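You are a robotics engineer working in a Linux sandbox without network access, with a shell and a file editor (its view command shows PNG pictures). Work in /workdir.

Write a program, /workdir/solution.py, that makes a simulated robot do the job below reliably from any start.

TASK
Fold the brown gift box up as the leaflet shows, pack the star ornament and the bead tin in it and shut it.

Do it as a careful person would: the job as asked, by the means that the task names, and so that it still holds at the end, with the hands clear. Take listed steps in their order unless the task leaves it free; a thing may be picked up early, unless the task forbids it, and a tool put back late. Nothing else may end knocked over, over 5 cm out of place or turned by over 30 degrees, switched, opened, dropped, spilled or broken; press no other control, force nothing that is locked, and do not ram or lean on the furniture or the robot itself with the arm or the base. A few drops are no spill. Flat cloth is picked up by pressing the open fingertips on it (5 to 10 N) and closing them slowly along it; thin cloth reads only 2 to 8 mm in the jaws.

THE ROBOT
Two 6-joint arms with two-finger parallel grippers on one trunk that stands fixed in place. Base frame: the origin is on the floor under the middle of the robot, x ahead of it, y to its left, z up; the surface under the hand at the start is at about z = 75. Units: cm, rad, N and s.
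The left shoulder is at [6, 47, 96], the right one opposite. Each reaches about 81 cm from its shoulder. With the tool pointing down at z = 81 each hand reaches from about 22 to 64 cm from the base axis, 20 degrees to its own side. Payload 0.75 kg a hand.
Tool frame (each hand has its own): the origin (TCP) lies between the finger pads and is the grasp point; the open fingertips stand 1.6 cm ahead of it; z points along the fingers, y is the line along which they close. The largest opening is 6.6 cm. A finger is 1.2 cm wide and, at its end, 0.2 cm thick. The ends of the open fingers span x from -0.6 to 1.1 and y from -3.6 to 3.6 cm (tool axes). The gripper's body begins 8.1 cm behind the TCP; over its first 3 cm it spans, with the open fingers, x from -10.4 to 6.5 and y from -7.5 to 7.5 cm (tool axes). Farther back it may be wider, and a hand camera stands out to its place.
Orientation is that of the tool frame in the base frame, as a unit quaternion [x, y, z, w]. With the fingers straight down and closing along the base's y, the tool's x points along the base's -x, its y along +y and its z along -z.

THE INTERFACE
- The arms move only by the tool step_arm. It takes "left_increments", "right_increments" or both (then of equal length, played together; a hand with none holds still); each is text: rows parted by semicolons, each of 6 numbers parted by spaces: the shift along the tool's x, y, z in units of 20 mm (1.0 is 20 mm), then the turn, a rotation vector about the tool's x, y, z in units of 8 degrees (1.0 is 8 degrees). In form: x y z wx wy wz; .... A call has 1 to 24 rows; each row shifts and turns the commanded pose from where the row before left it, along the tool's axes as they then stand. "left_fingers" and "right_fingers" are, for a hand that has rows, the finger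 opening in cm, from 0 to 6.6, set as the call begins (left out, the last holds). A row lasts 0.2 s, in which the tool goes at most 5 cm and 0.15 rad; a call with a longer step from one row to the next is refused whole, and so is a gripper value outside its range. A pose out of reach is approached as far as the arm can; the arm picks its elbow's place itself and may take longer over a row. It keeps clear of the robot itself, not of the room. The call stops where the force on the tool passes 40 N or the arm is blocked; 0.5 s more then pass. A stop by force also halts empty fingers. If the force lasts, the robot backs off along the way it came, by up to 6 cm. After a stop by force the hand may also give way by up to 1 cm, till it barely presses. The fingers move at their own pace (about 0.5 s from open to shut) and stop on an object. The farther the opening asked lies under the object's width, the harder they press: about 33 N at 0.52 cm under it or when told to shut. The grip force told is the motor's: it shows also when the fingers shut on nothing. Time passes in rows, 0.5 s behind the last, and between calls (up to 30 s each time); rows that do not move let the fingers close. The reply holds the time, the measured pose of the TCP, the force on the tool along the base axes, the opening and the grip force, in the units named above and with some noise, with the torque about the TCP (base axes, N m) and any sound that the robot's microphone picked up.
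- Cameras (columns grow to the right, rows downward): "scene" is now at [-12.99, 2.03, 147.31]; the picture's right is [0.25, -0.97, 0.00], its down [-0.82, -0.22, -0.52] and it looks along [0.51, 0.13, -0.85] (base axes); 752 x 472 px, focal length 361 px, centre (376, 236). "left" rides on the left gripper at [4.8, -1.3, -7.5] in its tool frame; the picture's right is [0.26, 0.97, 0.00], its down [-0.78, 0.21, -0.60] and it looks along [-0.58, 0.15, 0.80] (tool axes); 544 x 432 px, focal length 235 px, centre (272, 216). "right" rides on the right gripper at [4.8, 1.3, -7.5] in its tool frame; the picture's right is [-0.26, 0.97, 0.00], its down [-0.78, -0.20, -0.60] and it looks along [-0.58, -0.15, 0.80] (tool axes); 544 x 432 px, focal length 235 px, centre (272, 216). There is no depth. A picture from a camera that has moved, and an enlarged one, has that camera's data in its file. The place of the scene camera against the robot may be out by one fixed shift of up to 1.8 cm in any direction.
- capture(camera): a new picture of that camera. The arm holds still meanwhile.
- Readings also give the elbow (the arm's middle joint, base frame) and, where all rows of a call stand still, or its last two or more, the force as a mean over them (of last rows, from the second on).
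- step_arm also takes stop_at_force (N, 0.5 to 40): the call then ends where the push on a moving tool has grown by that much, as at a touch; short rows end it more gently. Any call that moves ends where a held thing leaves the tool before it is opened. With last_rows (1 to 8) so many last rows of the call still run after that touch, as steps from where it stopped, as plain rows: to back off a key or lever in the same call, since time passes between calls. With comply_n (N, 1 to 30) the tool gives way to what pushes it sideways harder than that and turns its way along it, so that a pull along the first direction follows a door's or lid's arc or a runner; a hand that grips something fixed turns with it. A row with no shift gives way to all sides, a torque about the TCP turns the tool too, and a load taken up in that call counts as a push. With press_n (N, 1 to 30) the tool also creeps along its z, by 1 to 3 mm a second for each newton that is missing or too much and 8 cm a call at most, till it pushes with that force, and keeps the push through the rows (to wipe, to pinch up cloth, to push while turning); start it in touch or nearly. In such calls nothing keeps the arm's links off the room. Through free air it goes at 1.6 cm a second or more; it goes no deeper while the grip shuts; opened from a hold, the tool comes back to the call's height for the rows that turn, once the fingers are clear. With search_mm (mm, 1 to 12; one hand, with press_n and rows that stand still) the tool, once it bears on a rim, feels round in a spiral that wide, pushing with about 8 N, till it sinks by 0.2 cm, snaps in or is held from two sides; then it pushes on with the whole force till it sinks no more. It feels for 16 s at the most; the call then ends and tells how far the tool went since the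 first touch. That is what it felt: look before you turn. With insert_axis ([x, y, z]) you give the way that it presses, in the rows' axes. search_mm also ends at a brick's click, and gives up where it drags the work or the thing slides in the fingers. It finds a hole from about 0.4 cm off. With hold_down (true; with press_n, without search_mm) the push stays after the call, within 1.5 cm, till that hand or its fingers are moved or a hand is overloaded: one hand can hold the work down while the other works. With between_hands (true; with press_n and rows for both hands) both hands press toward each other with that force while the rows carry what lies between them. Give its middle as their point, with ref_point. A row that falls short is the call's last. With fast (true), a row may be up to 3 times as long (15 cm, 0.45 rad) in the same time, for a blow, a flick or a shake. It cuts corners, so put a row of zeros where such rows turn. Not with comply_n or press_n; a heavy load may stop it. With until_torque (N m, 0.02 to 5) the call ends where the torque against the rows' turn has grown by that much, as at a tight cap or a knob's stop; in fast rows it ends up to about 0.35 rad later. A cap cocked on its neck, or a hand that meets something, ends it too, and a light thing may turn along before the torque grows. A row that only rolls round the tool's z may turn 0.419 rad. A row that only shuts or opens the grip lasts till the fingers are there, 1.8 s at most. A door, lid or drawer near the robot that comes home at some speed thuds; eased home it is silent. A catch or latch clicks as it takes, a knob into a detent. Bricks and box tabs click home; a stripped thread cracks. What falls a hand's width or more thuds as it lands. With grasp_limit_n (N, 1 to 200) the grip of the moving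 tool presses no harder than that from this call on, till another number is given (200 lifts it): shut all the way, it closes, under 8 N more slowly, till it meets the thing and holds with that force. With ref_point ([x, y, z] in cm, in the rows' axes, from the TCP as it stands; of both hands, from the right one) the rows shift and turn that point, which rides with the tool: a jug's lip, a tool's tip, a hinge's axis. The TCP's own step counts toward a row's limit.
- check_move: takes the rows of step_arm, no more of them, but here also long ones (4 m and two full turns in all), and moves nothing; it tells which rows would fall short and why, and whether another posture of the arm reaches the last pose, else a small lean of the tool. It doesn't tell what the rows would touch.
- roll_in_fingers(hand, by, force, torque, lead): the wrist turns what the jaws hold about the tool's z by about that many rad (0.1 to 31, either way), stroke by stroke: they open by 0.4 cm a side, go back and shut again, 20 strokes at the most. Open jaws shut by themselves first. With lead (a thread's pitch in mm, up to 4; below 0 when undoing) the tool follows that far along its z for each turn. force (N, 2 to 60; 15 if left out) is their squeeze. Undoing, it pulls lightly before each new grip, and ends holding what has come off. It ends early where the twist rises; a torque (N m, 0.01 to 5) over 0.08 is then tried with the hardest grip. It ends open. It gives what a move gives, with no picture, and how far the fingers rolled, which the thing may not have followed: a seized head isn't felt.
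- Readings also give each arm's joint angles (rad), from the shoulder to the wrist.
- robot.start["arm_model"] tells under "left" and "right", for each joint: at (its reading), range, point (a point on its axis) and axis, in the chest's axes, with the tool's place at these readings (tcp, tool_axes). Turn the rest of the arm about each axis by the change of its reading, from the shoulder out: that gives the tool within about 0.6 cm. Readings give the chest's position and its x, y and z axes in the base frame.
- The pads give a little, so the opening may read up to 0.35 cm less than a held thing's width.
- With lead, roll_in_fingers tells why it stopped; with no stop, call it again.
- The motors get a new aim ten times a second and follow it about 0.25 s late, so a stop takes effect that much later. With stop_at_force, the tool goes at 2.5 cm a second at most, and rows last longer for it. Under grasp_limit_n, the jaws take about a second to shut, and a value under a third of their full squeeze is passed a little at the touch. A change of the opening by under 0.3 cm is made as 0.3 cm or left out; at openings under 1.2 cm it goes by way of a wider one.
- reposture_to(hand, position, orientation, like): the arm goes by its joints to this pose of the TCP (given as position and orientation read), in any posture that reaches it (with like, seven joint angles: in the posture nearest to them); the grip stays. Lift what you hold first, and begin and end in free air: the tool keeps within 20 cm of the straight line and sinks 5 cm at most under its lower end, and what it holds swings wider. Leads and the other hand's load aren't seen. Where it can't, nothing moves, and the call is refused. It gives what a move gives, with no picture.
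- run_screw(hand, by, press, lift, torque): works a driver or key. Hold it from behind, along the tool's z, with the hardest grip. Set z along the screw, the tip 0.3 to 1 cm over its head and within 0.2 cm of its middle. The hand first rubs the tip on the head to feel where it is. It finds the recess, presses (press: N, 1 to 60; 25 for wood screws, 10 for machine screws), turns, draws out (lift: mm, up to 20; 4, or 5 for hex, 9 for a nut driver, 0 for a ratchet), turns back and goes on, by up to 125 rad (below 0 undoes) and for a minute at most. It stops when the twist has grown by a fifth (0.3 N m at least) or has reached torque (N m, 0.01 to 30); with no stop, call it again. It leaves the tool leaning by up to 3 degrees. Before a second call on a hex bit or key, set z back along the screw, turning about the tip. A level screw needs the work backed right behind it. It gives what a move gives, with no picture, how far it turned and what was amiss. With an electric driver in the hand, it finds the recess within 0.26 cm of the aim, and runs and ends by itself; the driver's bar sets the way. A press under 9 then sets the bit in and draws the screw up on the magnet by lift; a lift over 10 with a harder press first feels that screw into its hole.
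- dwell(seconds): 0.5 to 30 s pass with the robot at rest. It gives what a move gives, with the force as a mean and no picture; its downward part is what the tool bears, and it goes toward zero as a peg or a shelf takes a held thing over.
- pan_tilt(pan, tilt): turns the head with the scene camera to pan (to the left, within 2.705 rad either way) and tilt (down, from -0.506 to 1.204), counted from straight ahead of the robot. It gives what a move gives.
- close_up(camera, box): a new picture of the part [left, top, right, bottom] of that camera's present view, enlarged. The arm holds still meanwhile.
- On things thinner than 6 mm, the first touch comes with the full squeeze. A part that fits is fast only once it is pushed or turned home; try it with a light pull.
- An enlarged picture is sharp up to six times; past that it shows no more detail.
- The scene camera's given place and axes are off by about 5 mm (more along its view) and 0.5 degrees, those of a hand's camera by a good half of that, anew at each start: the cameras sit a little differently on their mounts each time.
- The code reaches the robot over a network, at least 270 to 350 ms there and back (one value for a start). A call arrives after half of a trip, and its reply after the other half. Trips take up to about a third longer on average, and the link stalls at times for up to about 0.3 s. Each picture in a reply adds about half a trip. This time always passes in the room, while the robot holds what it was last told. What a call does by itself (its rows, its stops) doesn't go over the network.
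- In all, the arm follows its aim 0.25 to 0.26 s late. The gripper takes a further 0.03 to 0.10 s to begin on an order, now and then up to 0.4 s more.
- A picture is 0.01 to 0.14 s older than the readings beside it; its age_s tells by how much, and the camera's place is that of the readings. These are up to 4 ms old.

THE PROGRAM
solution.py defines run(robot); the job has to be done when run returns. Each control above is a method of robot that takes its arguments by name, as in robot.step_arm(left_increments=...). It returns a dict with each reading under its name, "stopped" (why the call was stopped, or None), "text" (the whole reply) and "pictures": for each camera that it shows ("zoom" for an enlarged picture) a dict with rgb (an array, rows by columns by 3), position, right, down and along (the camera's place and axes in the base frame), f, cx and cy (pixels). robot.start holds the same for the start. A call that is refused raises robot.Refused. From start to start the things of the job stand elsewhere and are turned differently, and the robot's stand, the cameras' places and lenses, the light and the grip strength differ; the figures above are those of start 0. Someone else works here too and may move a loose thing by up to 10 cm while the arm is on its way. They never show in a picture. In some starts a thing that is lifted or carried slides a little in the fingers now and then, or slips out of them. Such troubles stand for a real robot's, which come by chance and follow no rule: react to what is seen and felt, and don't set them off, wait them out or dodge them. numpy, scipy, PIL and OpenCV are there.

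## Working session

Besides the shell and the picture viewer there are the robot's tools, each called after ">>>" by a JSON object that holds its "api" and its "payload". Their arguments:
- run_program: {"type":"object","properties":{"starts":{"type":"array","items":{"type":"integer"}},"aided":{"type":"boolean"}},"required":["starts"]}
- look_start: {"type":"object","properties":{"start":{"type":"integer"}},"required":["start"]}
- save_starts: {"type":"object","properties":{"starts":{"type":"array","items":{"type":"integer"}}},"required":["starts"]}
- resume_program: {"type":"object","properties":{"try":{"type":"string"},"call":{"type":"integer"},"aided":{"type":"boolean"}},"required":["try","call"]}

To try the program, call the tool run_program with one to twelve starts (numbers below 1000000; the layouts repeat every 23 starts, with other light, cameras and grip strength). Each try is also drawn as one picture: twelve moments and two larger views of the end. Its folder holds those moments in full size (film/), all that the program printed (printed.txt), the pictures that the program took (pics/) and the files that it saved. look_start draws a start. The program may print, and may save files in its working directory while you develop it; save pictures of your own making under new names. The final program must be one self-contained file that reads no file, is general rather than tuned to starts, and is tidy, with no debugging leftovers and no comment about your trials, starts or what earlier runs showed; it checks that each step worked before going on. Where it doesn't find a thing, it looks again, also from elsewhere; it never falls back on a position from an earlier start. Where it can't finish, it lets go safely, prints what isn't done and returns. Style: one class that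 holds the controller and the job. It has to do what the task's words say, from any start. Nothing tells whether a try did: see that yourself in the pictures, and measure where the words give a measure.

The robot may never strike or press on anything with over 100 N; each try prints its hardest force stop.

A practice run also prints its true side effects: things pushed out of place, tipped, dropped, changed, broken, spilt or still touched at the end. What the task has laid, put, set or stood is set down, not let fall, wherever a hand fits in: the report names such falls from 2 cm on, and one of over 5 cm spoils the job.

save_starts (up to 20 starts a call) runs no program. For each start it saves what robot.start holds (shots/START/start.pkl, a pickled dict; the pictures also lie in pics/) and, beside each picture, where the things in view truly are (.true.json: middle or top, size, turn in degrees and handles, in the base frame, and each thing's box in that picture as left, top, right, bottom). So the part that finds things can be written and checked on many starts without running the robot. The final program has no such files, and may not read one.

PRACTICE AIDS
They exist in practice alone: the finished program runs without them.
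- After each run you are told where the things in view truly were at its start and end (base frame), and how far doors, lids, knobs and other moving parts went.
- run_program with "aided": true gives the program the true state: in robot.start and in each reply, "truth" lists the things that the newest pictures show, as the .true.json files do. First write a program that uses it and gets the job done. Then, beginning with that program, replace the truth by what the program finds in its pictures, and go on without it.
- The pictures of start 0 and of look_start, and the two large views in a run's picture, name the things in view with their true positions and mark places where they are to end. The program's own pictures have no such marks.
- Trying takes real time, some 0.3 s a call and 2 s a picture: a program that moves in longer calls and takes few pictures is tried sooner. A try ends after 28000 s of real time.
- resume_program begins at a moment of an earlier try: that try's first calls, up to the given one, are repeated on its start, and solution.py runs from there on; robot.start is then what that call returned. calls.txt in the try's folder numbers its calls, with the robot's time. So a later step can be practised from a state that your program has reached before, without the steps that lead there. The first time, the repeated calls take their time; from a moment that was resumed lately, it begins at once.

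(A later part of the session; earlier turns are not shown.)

View /tmp/m0.png

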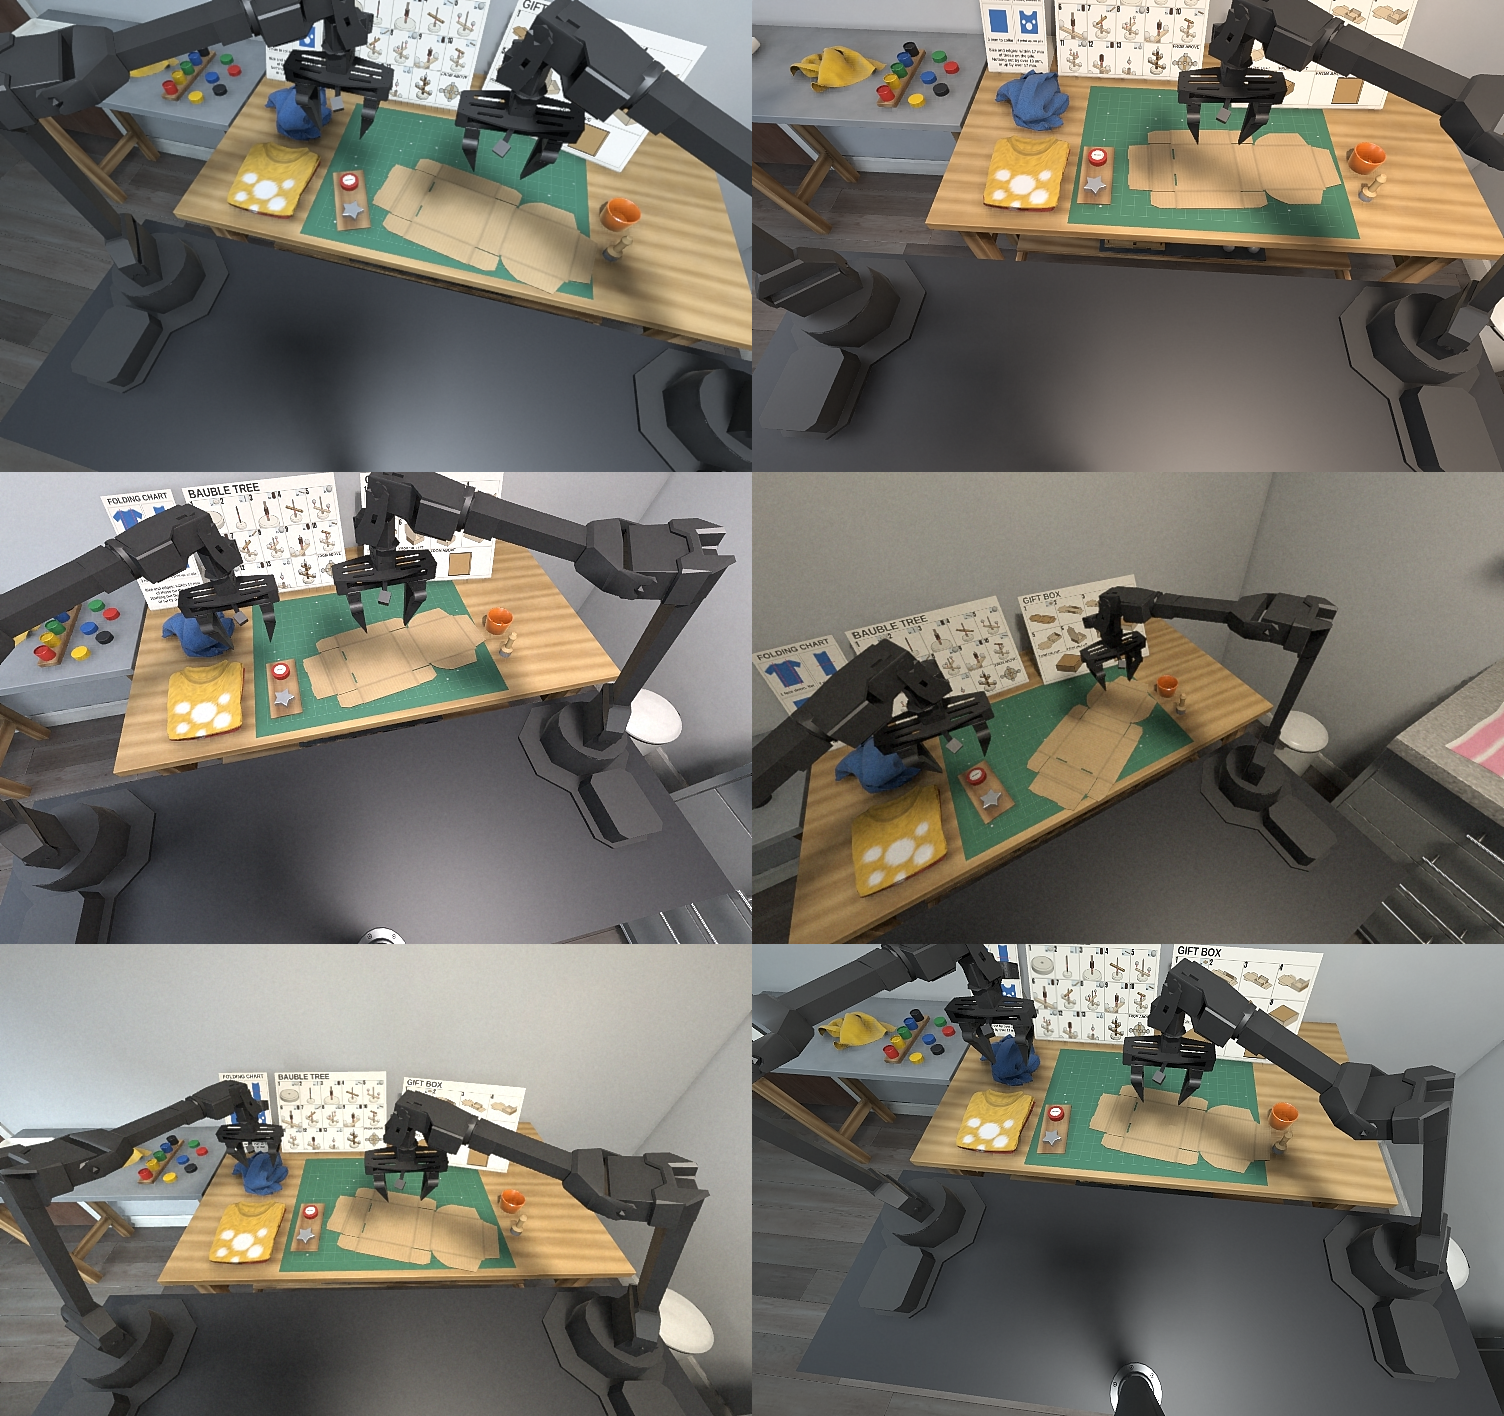

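View /tmp/m1.png

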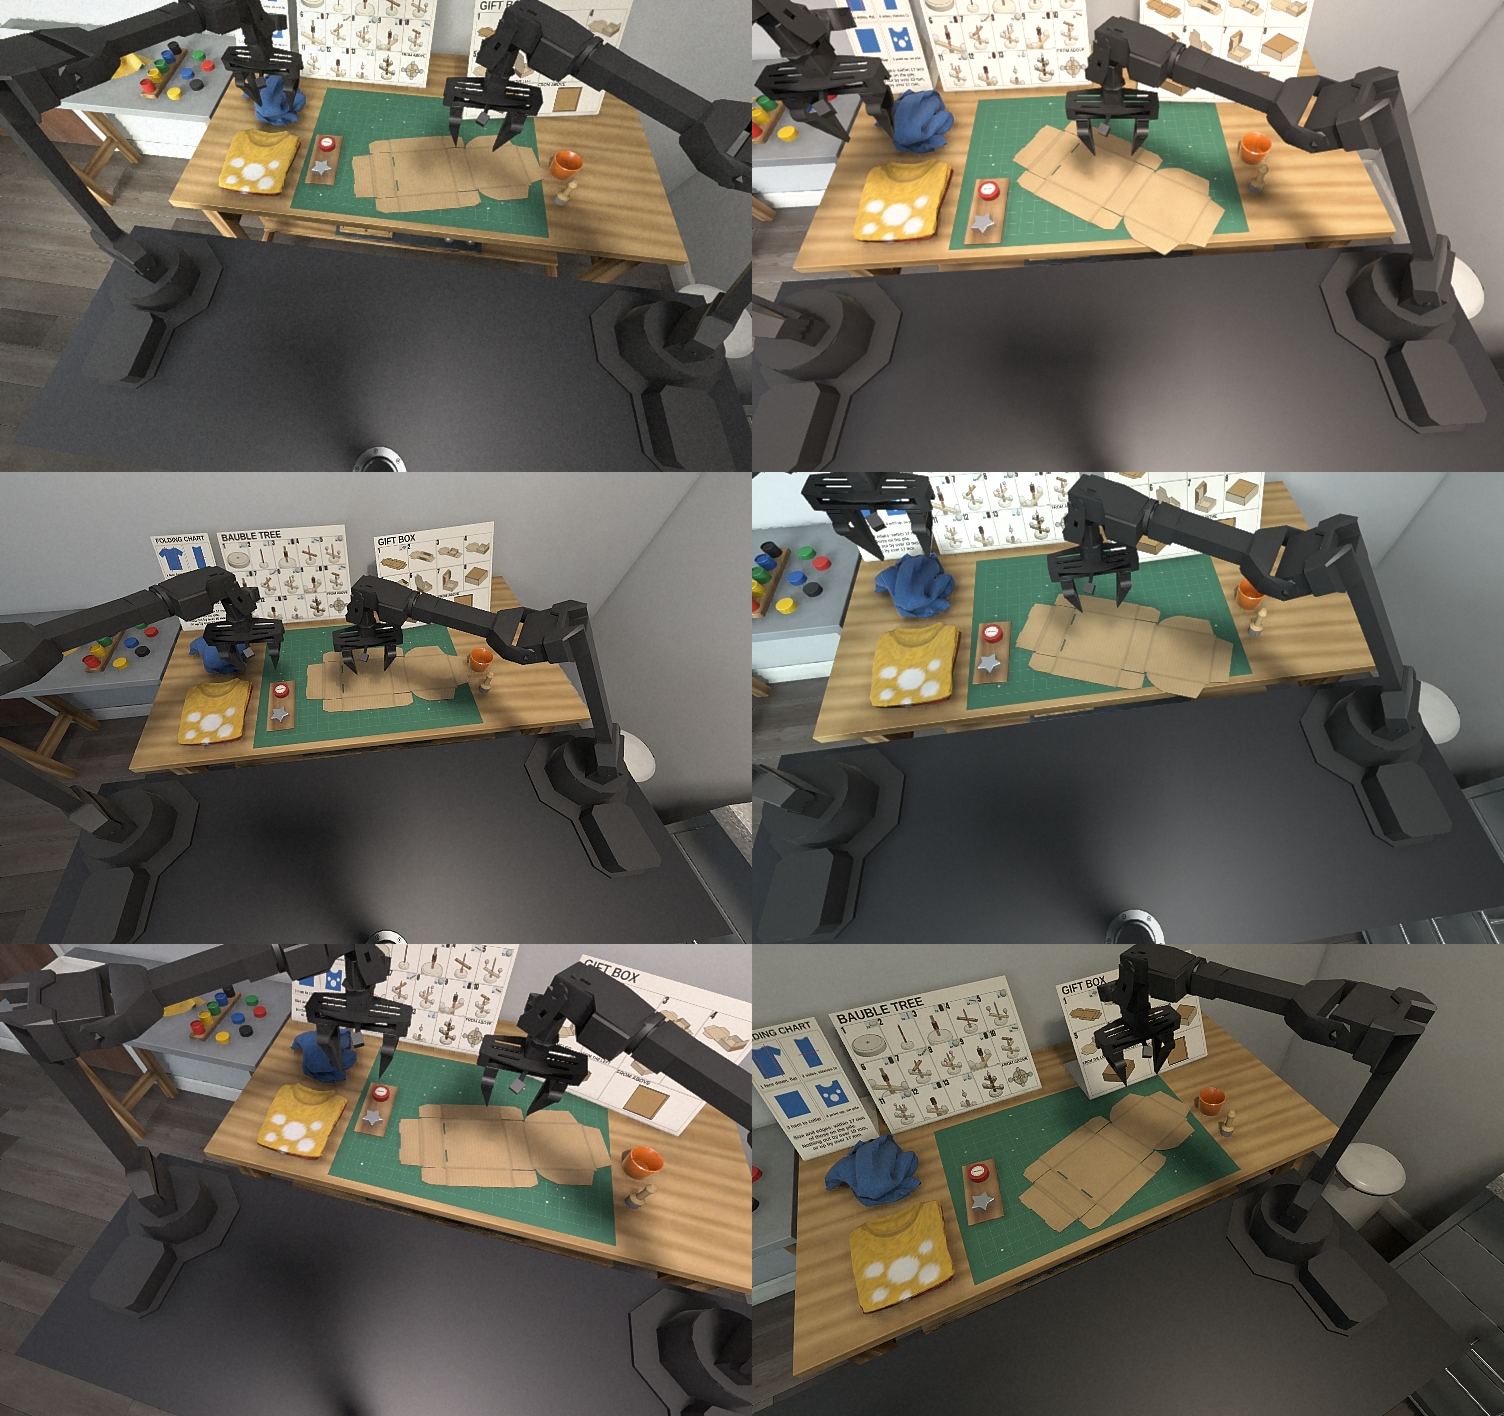

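View /tmp/m2.png

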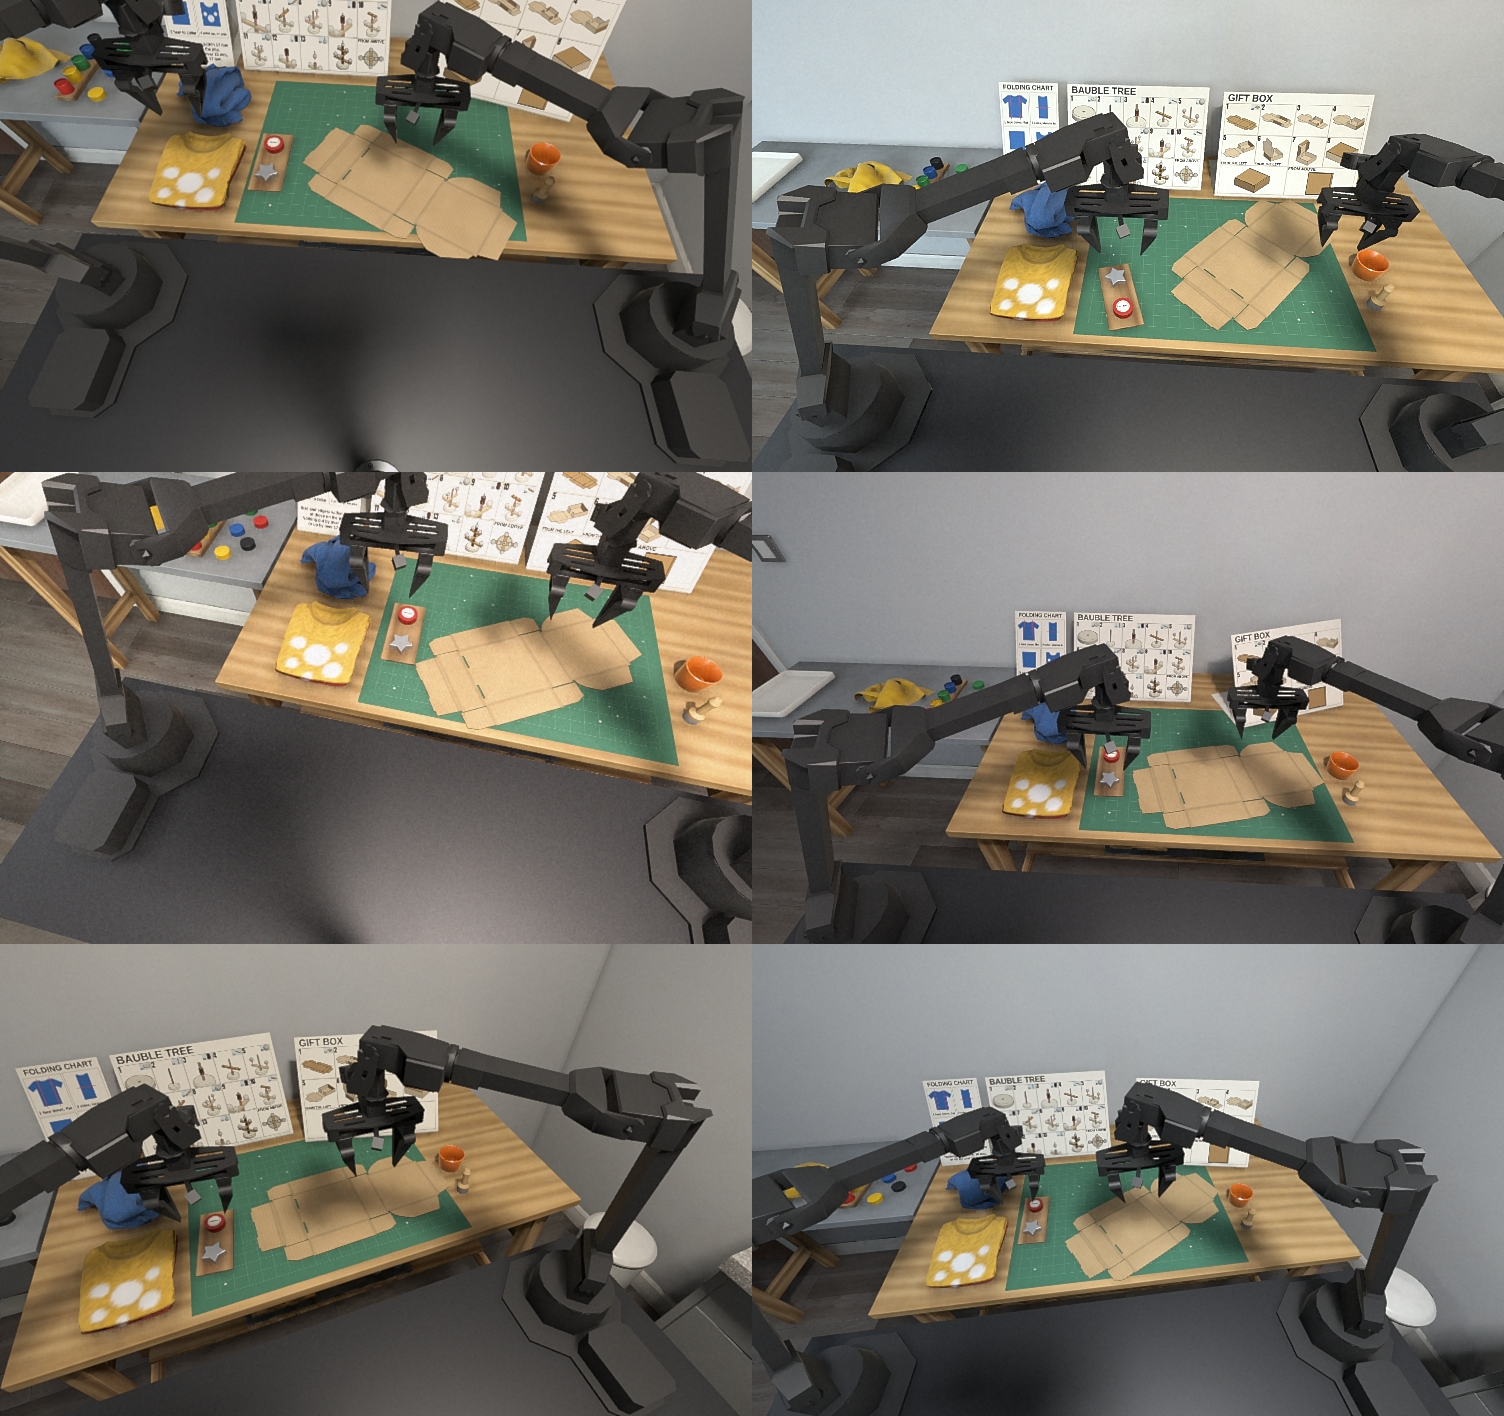

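```bash
cd /workdir; cat > solution.py <<'E'
import numpy as np
from PIL import Image
def run(robot):
    r=robot.close_up(camera='right', box=[150,260,350,420])
    Image.fromarray(r['pictures']['zoom']['rgb']).save('leaf0.png')
    print({k:v for k,v in r['pictures']['zoom'].items() if k!='rgb'}, r['pictures']['zoom']['rgb'].shape)
    r=robot.step_arm(right_increments=';'.join(['-0.5 -0.5 0 0 0 0']*8))
    print(r['text'], list(r['pictures']))
    r=robot.step_arm(right_increments=';'.join(['0 0 0 0 -1 0']*6))
    print(r['text'], list(r['pictures']))
    r=robot.capture(camera='right')
    print(r['text'], list(r['pictures']))
    Image.fromarray(r['pictures']['right']['rgb']).save('leaf1.png')
    r=robot.close_up(camera='right', box=[100,0,444,250])
    Image.fromarray(r['pictures']['zoom']['rgb']).save('leaf2.png')
    print(dir(robot))
E
```

```text
(no output)
```

>>> {"api": "run_program", "payload": {"starts": [0], "aided": true}}

```text
start 0: the program ran to its end; ended at 6 s after 5 calls; force stops 0; side effects: none; picture: runs/003_start0/film.png
truly, at the start (base frame, cm): brown gift box middle [42.7, -3.7, 75.1], turned 168.0 degrees; star ornament middle [35.1, 19.8, 76.4], turned -58.0 degrees; brown gift box inside top [42.7, -3.9, 75.3], turned 168.0 degrees; bead tin middle [43.7, 23.2, 76.4], turned -68.0 degrees; brown gift box right back ear middle [30.6, -12.1, 75.1], turned to 0.0 degrees (shut 90.0, open 0.0); ornament board middle [39.5, 21.5, 75.3], turned -68.0 degrees; brown gift box right side middle [32.7, -1.6, 75.1], turned to -0.0 degrees (shut 90.0, open 0.0); brown gift box right front ear middle [35.0, 8.9, 75.1], turned to -0.0 degrees (shut 90.0, open 0.0); brown gift box back wall middle [40.5, -14.2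, 75.1], turned to -0.0 degrees (shut 90.0, open 0.0); brown gift box inner wall middle [46.1, 12.4, 75.1], turned to 0.0 degrees (shut 90.0, open 0.0); brown gift box right lid wing middle [29.4, -22.6, 75.1], turned to 0.0 degrees (shut 90.0, open 0.0); brown gift box wall top middle [45.5, 9.6, 75.1], turned to -0.0 degrees (shut 90.0, open 0.0); brown gift box front wall middle [44.9, 6.8, 75.1], turned to -0.0 degrees (shut 90.0, open 0.0); folded yellow t-shirt middle [40.0, 41.5, 78.1], turned -89.0 degrees; brown gift box lid middle [38.4, -24.2, 75.1], turned to 0.0 degrees (shut 90.0, open 0.0); folded red t-shirt middle [41.0, 41.9, 76.0], turned -91.0 degrees
truly, at the end (base frame, cm): brown gift box middle [42.7, -3.7, 75.1], turned 168.0 degrees; star ornament middle [35.1, 19.8, 76.4], turned -58.0 degrees; brown gift box inside top [42.7, -3.9, 75.3], turned 168.0 degrees; bead tin middle [43.7, 23.2, 76.4], turned -68.0 degrees; ornament board middle [39.5, 21.5, 75.3], turned -68.0 degrees; brown gift box back wall middle [40.5, -14.2, 75.1], turned to -0.0 degrees (shut 90.0, open 0.0); brown gift box right back ear middle [30.6, -12.1, 75.1], turned to 0.0 degrees (shut 90.0, open 0.0); brown gift box right front ear middle [35.0, 8.9, 75.1], turned to -0.0 degrees (shut 90.0, open 0.0); brown gift box lid middle [38.4, -24.2, 75.1], turned to 0.0 degrees (shut 90.0, open 0.0); brown gift box right lid wing middle [29.4, -22.6, 75.1], turned to 0.0 degrees (shut 90.0, open 0.0); brown gift box right side middle [32.7, -1.6, 75.1], turned to -0.0 degrees (shut 90.0, open 0.0); brown gift box inner wall middle [46.1, 12.4, 75.1], turned to 0.0 degrees (shut 90.0, open 0.0); brown gift box left back ear middle [50.5, -16.3, 75.1], turned to 0.0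 degrees (shut 90.0, open 0.0); brown gift box wall top middle [45.5, 9.6, 75.1], turned to -0.0 degrees (shut 90.0, open 0.0); brown gift box left lid wing middle [47.3, -26.4, 75.1], turned to 0.0 degrees (shut 90.0, open 0.0); brown gift box front wall middle [44.9, 6.8, 75.1], turned to -0.0 degrees (shut 90.0, open 0.0)
truly, parts that move: brown gift box right back ear turns from 90 (shut) to 0 (open) degrees: 0 at the start, 0 to 0 on the way, 0 at the end; brown gift box right side turns from 90 (shut) to 0 (open) degrees: -0 at the start, -0 to -0 on the way, -0 at the end; brown gift box right front ear turns from 90 (shut) to 0 (open) degrees: -0 at the start, -0 to -0 on the way, -0 at the end; brown gift box back wall turns from 90 (shut) to 0 (open) degrees: -0 at the start, -0 to -0 on the way, -0 at the end; brown gift box inner wall turns from 90 (shut) to 0 (open) degrees: 0 at the start, 0 to 0 on the way, 0 at the end; brown gift box right lid wing turns from 90 (shut) to 0 (open) degrees: 0 at the start, 0 to 0 on the way, 0 at the end; brown gift box wall top turns from 90 (shut) to 0 (open) degrees: -0 at the start, -0 to -0 on the way, -0 at the end; brown gift box front wall turns from 90 (shut) to 0 (open) degrees: -0 at the start, -0 to -0 on the way, -0 at the end
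{'position': array([ 23.05,  -5.9 , 115.41]), 'right': array([ 0.248 ,  0.9685, -0.0225]), 'down': array([ 0.7849, -0.1873,  0.5907]), 'along': array([ 0.5679, -0.1642, -0.8066]), 'f': 635.6, 'cx': 331.4, 'cy': -118.8, 'age_s': 0.116} (432, 544, 3)
time_s: 3.0
left_position: [30.45, 18.14, 107.31]
left_orientation: [0.002, 1.0, 0.008, -0.006]
left_ft_force: [0.4, 0.0, 0.2]
left_torque: [-0.05, 0.0, 0.01]
left_opening: 6.59
left_grasp_force: 0.0
left_joint angles: [0.867, 0.079, 0.0, 1.431, 0.0, 1.653, 0.864]
left_elbow: [11.38, 40.71, 125.4]
right_position: [36.11, -15.15, 107.33]
right_orientation: [-0.002, 1.0, -0.011, -0.011]
right_ft_force: [3.7, 4.9, 2.2]
right_torque: [-0.06, 0.01, -0.05]
right_opening: 6.59
right_grasp_force: 0.1
right_joint angles: [0.813, 0.311, 0.0, 1.108, 0.002, 1.756, 0.81]
right_elbow: [16.21, -36.21, 122.8]
right joints allow a turn about the tool's z of: [2.094, -3.84]
chest position: [-0.02, 0.0, 96.01]
chest axes: [[1.0, 0.0, 0.0], [0.0, 1.0, 0.0], [0.0, 0.0, 1.0]]
head pan, tilt: [0.257, 1.019] []
time_s: 5.0
left_position: [30.44, 18.14, 107.31]
left_orientation: [0.002, 1.0, 0.008, -0.007]
left_ft_force: [0.4, 0.0, 0.7]
left_torque: [-0.02, -0.03, 0.01]
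left_opening: 6.59
left_grasp_force: 0.0
left_joint angles: [0.867, 0.079, 0.0, 1.431, 0.0, 1.653, 0.864]
left_elbow: [11.38, 40.71, 125.4]
right_position: [35.87, -15.07, 107.59]
right_orientation: [-0.008, 0.919, -0.01, 0.395]
right_ft_force: [1.4, 3.5, 0.1]
right_torque: [-0.05, 0.01, -0.01]
right_opening: 6.59
right_grasp_force: 0.1
right_joint angles: [1.126, 0.003, 0.0, 1.724, -0.806, 1.154, 1.349]
right_elbow: [8.6, -41.49, 126.0]
right joints allow a turn about the tool's z of: [1.571, -4.363]
chest position: [-0.02, 0.0, 96.01]
chest axes: [[1.0, 0.0, 0.0], [0.0, 1.0, 0.0], [0.0, 0.0, 1.0]]
head pan, tilt: [0.257, 1.019] []
taken ['right']
['Refused', '__class__', '__delattr__', '__dict__', '__dir__', '__doc__', '__eq__', '__firstlineno__', '__format__', '__ge__', '__getattr__', '__getattribute__', '__getstate__', '__gt__', '__hash__', '__init__', '__init_subclass__', '__le__', '__lt__', '__module__', '__ne__', '__new__', '__reduce__', '__reduce_ex__', '__repr__', '__setattr__', '__sizeof__', '__static_attributes__', '__str__', '__subclasshook__', '__weakref__', '_answer', '_n', 'start']
```

```bash
cd /workdir; ls -R runs/003_start0; cat runs/003_start0/calls.txt; python3 -c "
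from PIL import Image
a=[Image.open(f'runs/003_start0/leaf{i}.png').rotate(180) for i in range(3)]
w=sum(i.width for i in a); im=Image.new('RGB',(w,max(i.height for i in a)))
x=0
for i in a: im.paste(i,(x,0)); x+=i.width
im.save('/tmp/a.png')"
```

```text
runs/003_start0:
calls.txt
film
film.png
leaf0.png
leaf1.png
leaf2.png
pics
printed.txt
solution.py

runs/003_start0/film:
00_0s.png
01_0s.png
02_0s.png
03_5s.png
04_5s.png
05_5s.png
06_5s.png
07_5s.png
08_5s.png
09_6s.png
10_6s.png
11_6s.png

runs/003_start0/pics:
000_left.json
000_left.png
000_right.json
000_right.png
000_scene.json
000_scene.png
001_zoom.json
001_zoom.png
005_right.json
005_right.png
006_zoom.json
006_zoom.png
1 0.2 s close_up
2 3.0 s step_arm
3 5.0 s step_arm
4 5.4 s capture
5 6.0 s close_up
```

View /tmp/a.png

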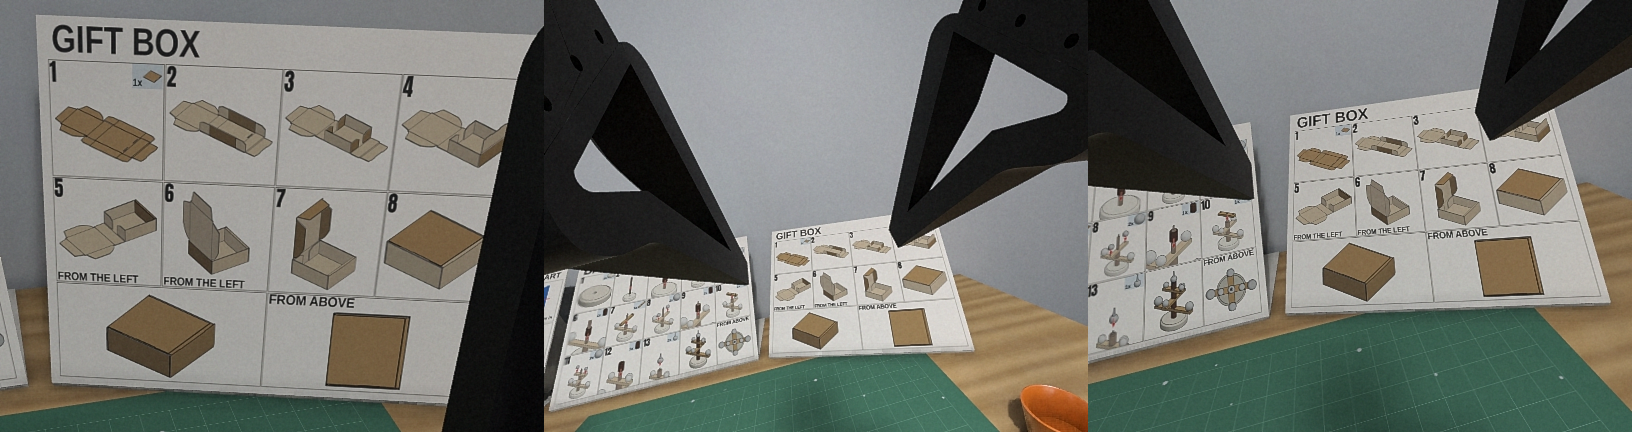

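View /workdir/runs/003_start0/film.png

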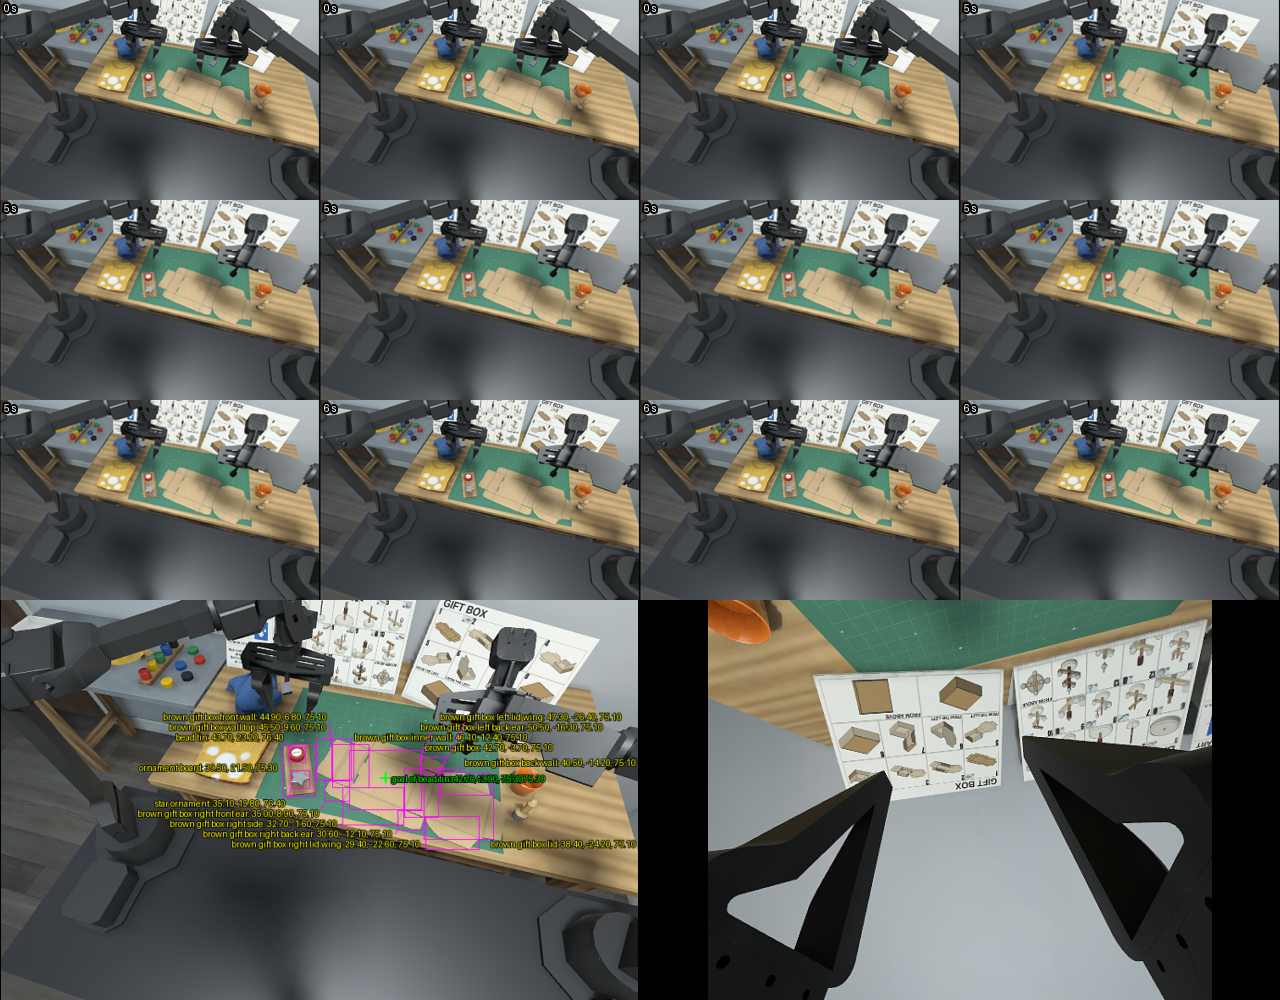

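```bash
cd /workdir; cat > solution.py <<'E'
import numpy as np, json, pickle
from PIL import Image
def sv(r,cam,name):
    p=r['pictures'][cam]
    Image.fromarray(p['rgb']).save(name+'.png')
    pickle.dump({k:v for k,v in r.items()},open(name+'.pkl','wb'))
def run(robot):
    for i,(x,y) in enumerate([(250,350),(200,350),(160,350),(260,315),(210,315),(165,315)]):
        r=robot.close_up(camera='right', box=[x,y-10,x+80,y+54])
        sv(r,'zoom',f'leaf{i}')
    r=robot.step_arm(right_increments=';'.join(['0.2 -1 -0.1 0 0 0']*20),left_increments=';'.join(['0.1 1 -0.1 0 0 0']*20))
    print(r['text'], list(r['pictures']))
    r=robot.capture(camera='scene'); sv(r,'scene','scene')
    for i,b in enumerate([[360,130,620,310],[365,145,490,235],[365,195,490,285],[470,170,610,260],[470,215,610,305]]):
        r=robot.close_up(camera='scene', box=b); sv(r,'zoom',f'z{i}')
    r=robot.pan_tilt(pan=-0.3,tilt=0.6)
    r=robot.capture(camera='scene'); sv(r,'scene','scene2')
    for i,b in enumerate([[320,120,520,260],[320,120,445,200],[400,120,525,200],[320,170,445,250],[400,170,525,250]]):
        r=robot.close_up(camera='scene', box=b); sv(r,'zoom',f'l{i}')
    print(r['truth'])
E
```

```text
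(no output)
```

>>> {"api": "run_program", "payload": {"starts": [0], "aided": true}}

```text
start 0: the program ran to its end; ended at 19 s after 20 calls; force stops 0; side effects: none; picture: runs/004_start0/film.png
truly, at the start (base frame, cm): brown gift box middle [42.7, -3.7, 75.1], turned 168.0 degrees; star ornament middle [35.1, 19.8, 76.4], turned -58.0 degrees; brown gift box inside top [42.7, -3.9, 75.3], turned 168.0 degrees; bead tin middle [43.7, 23.2, 76.4], turned -68.0 degrees; brown gift box right back ear middle [30.6, -12.1, 75.1], turned to 0.0 degrees (shut 90.0, open 0.0); ornament board middle [39.5, 21.5, 75.3], turned -68.0 degrees; brown gift box right side middle [32.7, -1.6, 75.1], turned to -0.0 degrees (shut 90.0, open 0.0); brown gift box right front ear middle [35.0, 8.9, 75.1], turned to -0.0 degrees (shut 90.0, open 0.0); brown gift box back wall middle [40.5, -14.2, 75.1], turned to -0.0 degrees (shut 90.0, open 0.0); brown gift box inner wall middle [46.1, 12.4, 75.1], turned to 0.0 degrees (shut 90.0, open 0.0); brown gift box right lid wing middle [29.4, -22.6, 75.1], turned to 0.0 degrees (shut 90.0, open 0.0); brown gift box wall top middle [45.5, 9.6, 75.1], turned to -0.0 degrees (shut 90.0, open 0.0); brown gift box front wall middle [44.9, 6.8, 75.1], turned to -0.0 degrees (shut 90.0, open 0.0); folded yellow t-shirt middle [40.0, 41.5, 78.1], turned -89.0 degrees; brown gift box lid middle [38.4, -24.2, 75.1], turned to 0.0 degrees (shut 90.0, open 0.0); folded red t-shirt middle [41.0, 41.9, 76.0], turned -91.0 degrees
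truly, at the end (base frame, cm): brown gift box middle [42.7, -3.7, 75.1], turned 168.0 degrees; star ornament middle [35.1, 19.8, 76.4], turned -58.0 degrees; brown gift box inside top [42.7, -3.9, 75.3], turned 168.0 degrees; bead tin middle [43.7, 23.2, 76.4], turned -68.0 degrees; folded yellow t-shirt middle [40.0, 41.5, 78.1], turned -89.0 degrees; paint dabber middle [39.0, -39.5, 78.9], turned 90.0 degrees; folded red t-shirt middle [41.0, 41.9, 76.0], turned -91.0 degrees; brown gift box lid flap middle [36.4, -33.7, 75.1], turned to 0.0 degrees (shut 90.0, open 0.0)
truly, parts that move: brown gift box right back ear turns from 90 (shut) to 0 (open) degrees: 0 at the start, 0 to 0 on the way, 0 at the end; brown gift box right side turns from 90 (shut) to 0 (open) degrees: -0 at the start, -0 to -0 on the way, -0 at the end; brown gift box right front ear turns from 90 (shut) to 0 (open) degrees: -0 at the start, -0 to -0 on the way, -0 at the end; brown gift box back wall turns from 90 (shut) to 0 (open) degrees: -0 at the start, -0 to -0 on the way, -0 at the end; brown gift box inner wall turns from 90 (shut) to 0 (open) degrees: 0 at the start, 0 to 0 on the way, 0 at the end; brown gift box right lid wing turns from 90 (shut) to 0 (open) degrees: 0 at the start, 0 to 0 on the way, 0 at the end; brown gift box wall top turns from 90 (shut) to 0 (open) degrees: -0 at the start, -0 to -0 on the way, -0 at the end; brown gift box front wall turns from 90 (shut) to 0 (open) degrees: -0 at the start, -0 to -0 on the way, -0 at the end
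time_s: 8.6
left_position: [26.31, 58.0, 111.49]
left_orientation: [0.0, 1.0, -0.003, -0.008]
left_ft_force: [-1.7, -1.2, -2.7]
left_torque: [-0.01, -0.02, 0.03]
left_opening: 6.59
left_grasp_force: 0.0
left_joint angles: [-0.494, -0.396, 0.0, 1.782, -0.003, 1.772, -0.496]
left_elbow: [0.7, 44.11, 126.0]
right_position: [20.29, -47.42, 112.46]
right_orientation: [-0.002, 1.0, 0.001, -0.003]
right_ft_force: [1.4, 0.8, 1.5]
right_torque: [-0.02, -0.03, -0.05]
right_opening: 6.59
right_grasp_force: 0.1
right_joint angles: [-0.031, -0.675, 0.0, 1.93, 0.002, 1.892, -0.035]
right_elbow: [-8.1, -46.61, 123.1]
left joints allow a turn about the tool's z of: [2.443, -3.491]
right joints allow a turn about the tool's z of: [2.967, -2.967]
chest position: [-0.02, 0.0, 96.01]
chest axes: [[1.0, 0.0, 0.0], [0.0, 1.0, 0.0], [0.0, 0.0, 1.0]]
head pan, tilt: [0.257, 1.019] []
[{'name': 'brown gift box', 'centre': [42.7, -3.7, 75.1], 'size': [15.3, 16.3, 0.3], 'yaw': 168.0, 'tilt': 0, 'foot_top_z': [75.0, 75.3]}, {'name': 'star ornament', 'centre': [35.1, 19.8, 76.4], 'size': [5.5, 5.2, 1.7], 'yaw': -58.0, 'tilt': 0, 'foot_top_z': [75.6, 77.3]}, {'name': 'brown gift box inside', 'top': [42.7, -3.9, 75.3], 'size': [12.6, 12.6], 'yaw': 168.0}, {'name': 'bead tin', 'centre': [43.7, 23.2, 76.4], 'size': [4.8, 4.8, 1.7], 'yaw': -68.0, 'tilt': 0, 'foot_top_z': [75.6, 77.3]}, {'name': 'folded yellow t-shirt', 'centre': [40.0, 41.5, 78.1], 'size': [18.9, 22.9, 2.1], 'yaw': -89.0, 'tilt': 0, 'foot_top_z': [77.1, 79.2]}, {'name': 'paint dabber', 'centre': [39.0, -39.5, 78.9], 'size': [3.2, 3.2, 7.8], 'yaw': 90.0, 'tilt': 0, 'foot_top_z': [75.0, 82.8]}, {'name': 'folded red t-shirt', 'centre': [41.0, 41.9, 76.0], 'size': [18.9, 22.9, 2.1], 'yaw': -91.0, 'tilt': 0, 'foot_top_z': [74.8, 77.2]}, {'name':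 'brown gift box lid flap', 'centre': [36.4, -33.7, 75.1], 'handles': [[36.1, -35.1, 75.1]], 'moves': 'turns', 'axis': [-0.98, 0.21, 0.0], 'pivot': [36.9, -31.7, 75.1], 'now': 0.0, 'shut_open': [90.0, 0.0]}]
```

```bash
cd /workdir; mkdir -p tools; cat > tools/mont.py <<'E'
import sys
from PIL import Image
# usage: mont.py out ncols [rot] files...
out=sys.argv[1]; n=int(sys.argv[2]); fs=sys.argv[3:]
rot=0
if fs[0]=='rot': rot=180; fs=fs[1:]
a=[Image.open(f).convert('RGB').rotate(rot) for f in fs]
w=max(i.width for i in a); h=max(i.height for i in a)
im=Image.new('RGB',(w*n,h*((len(a)+n-1)//n)))
for k,i in enumerate(a): im.paste(i,((k%n)*w,(k//n)*h))
im.save(out)
E
R=runs/004_start0; python3 tools/mont.py /tmp/a.png 3 rot $R/leaf?.png; python3 tools/mont.py /tmp/b.png 2 $R/scene.png $R/z?.png;  python3 tools/mont.py /tmp/c.png 2 $R/scene2.png $R/l?.png
```

```text
(no output)
```

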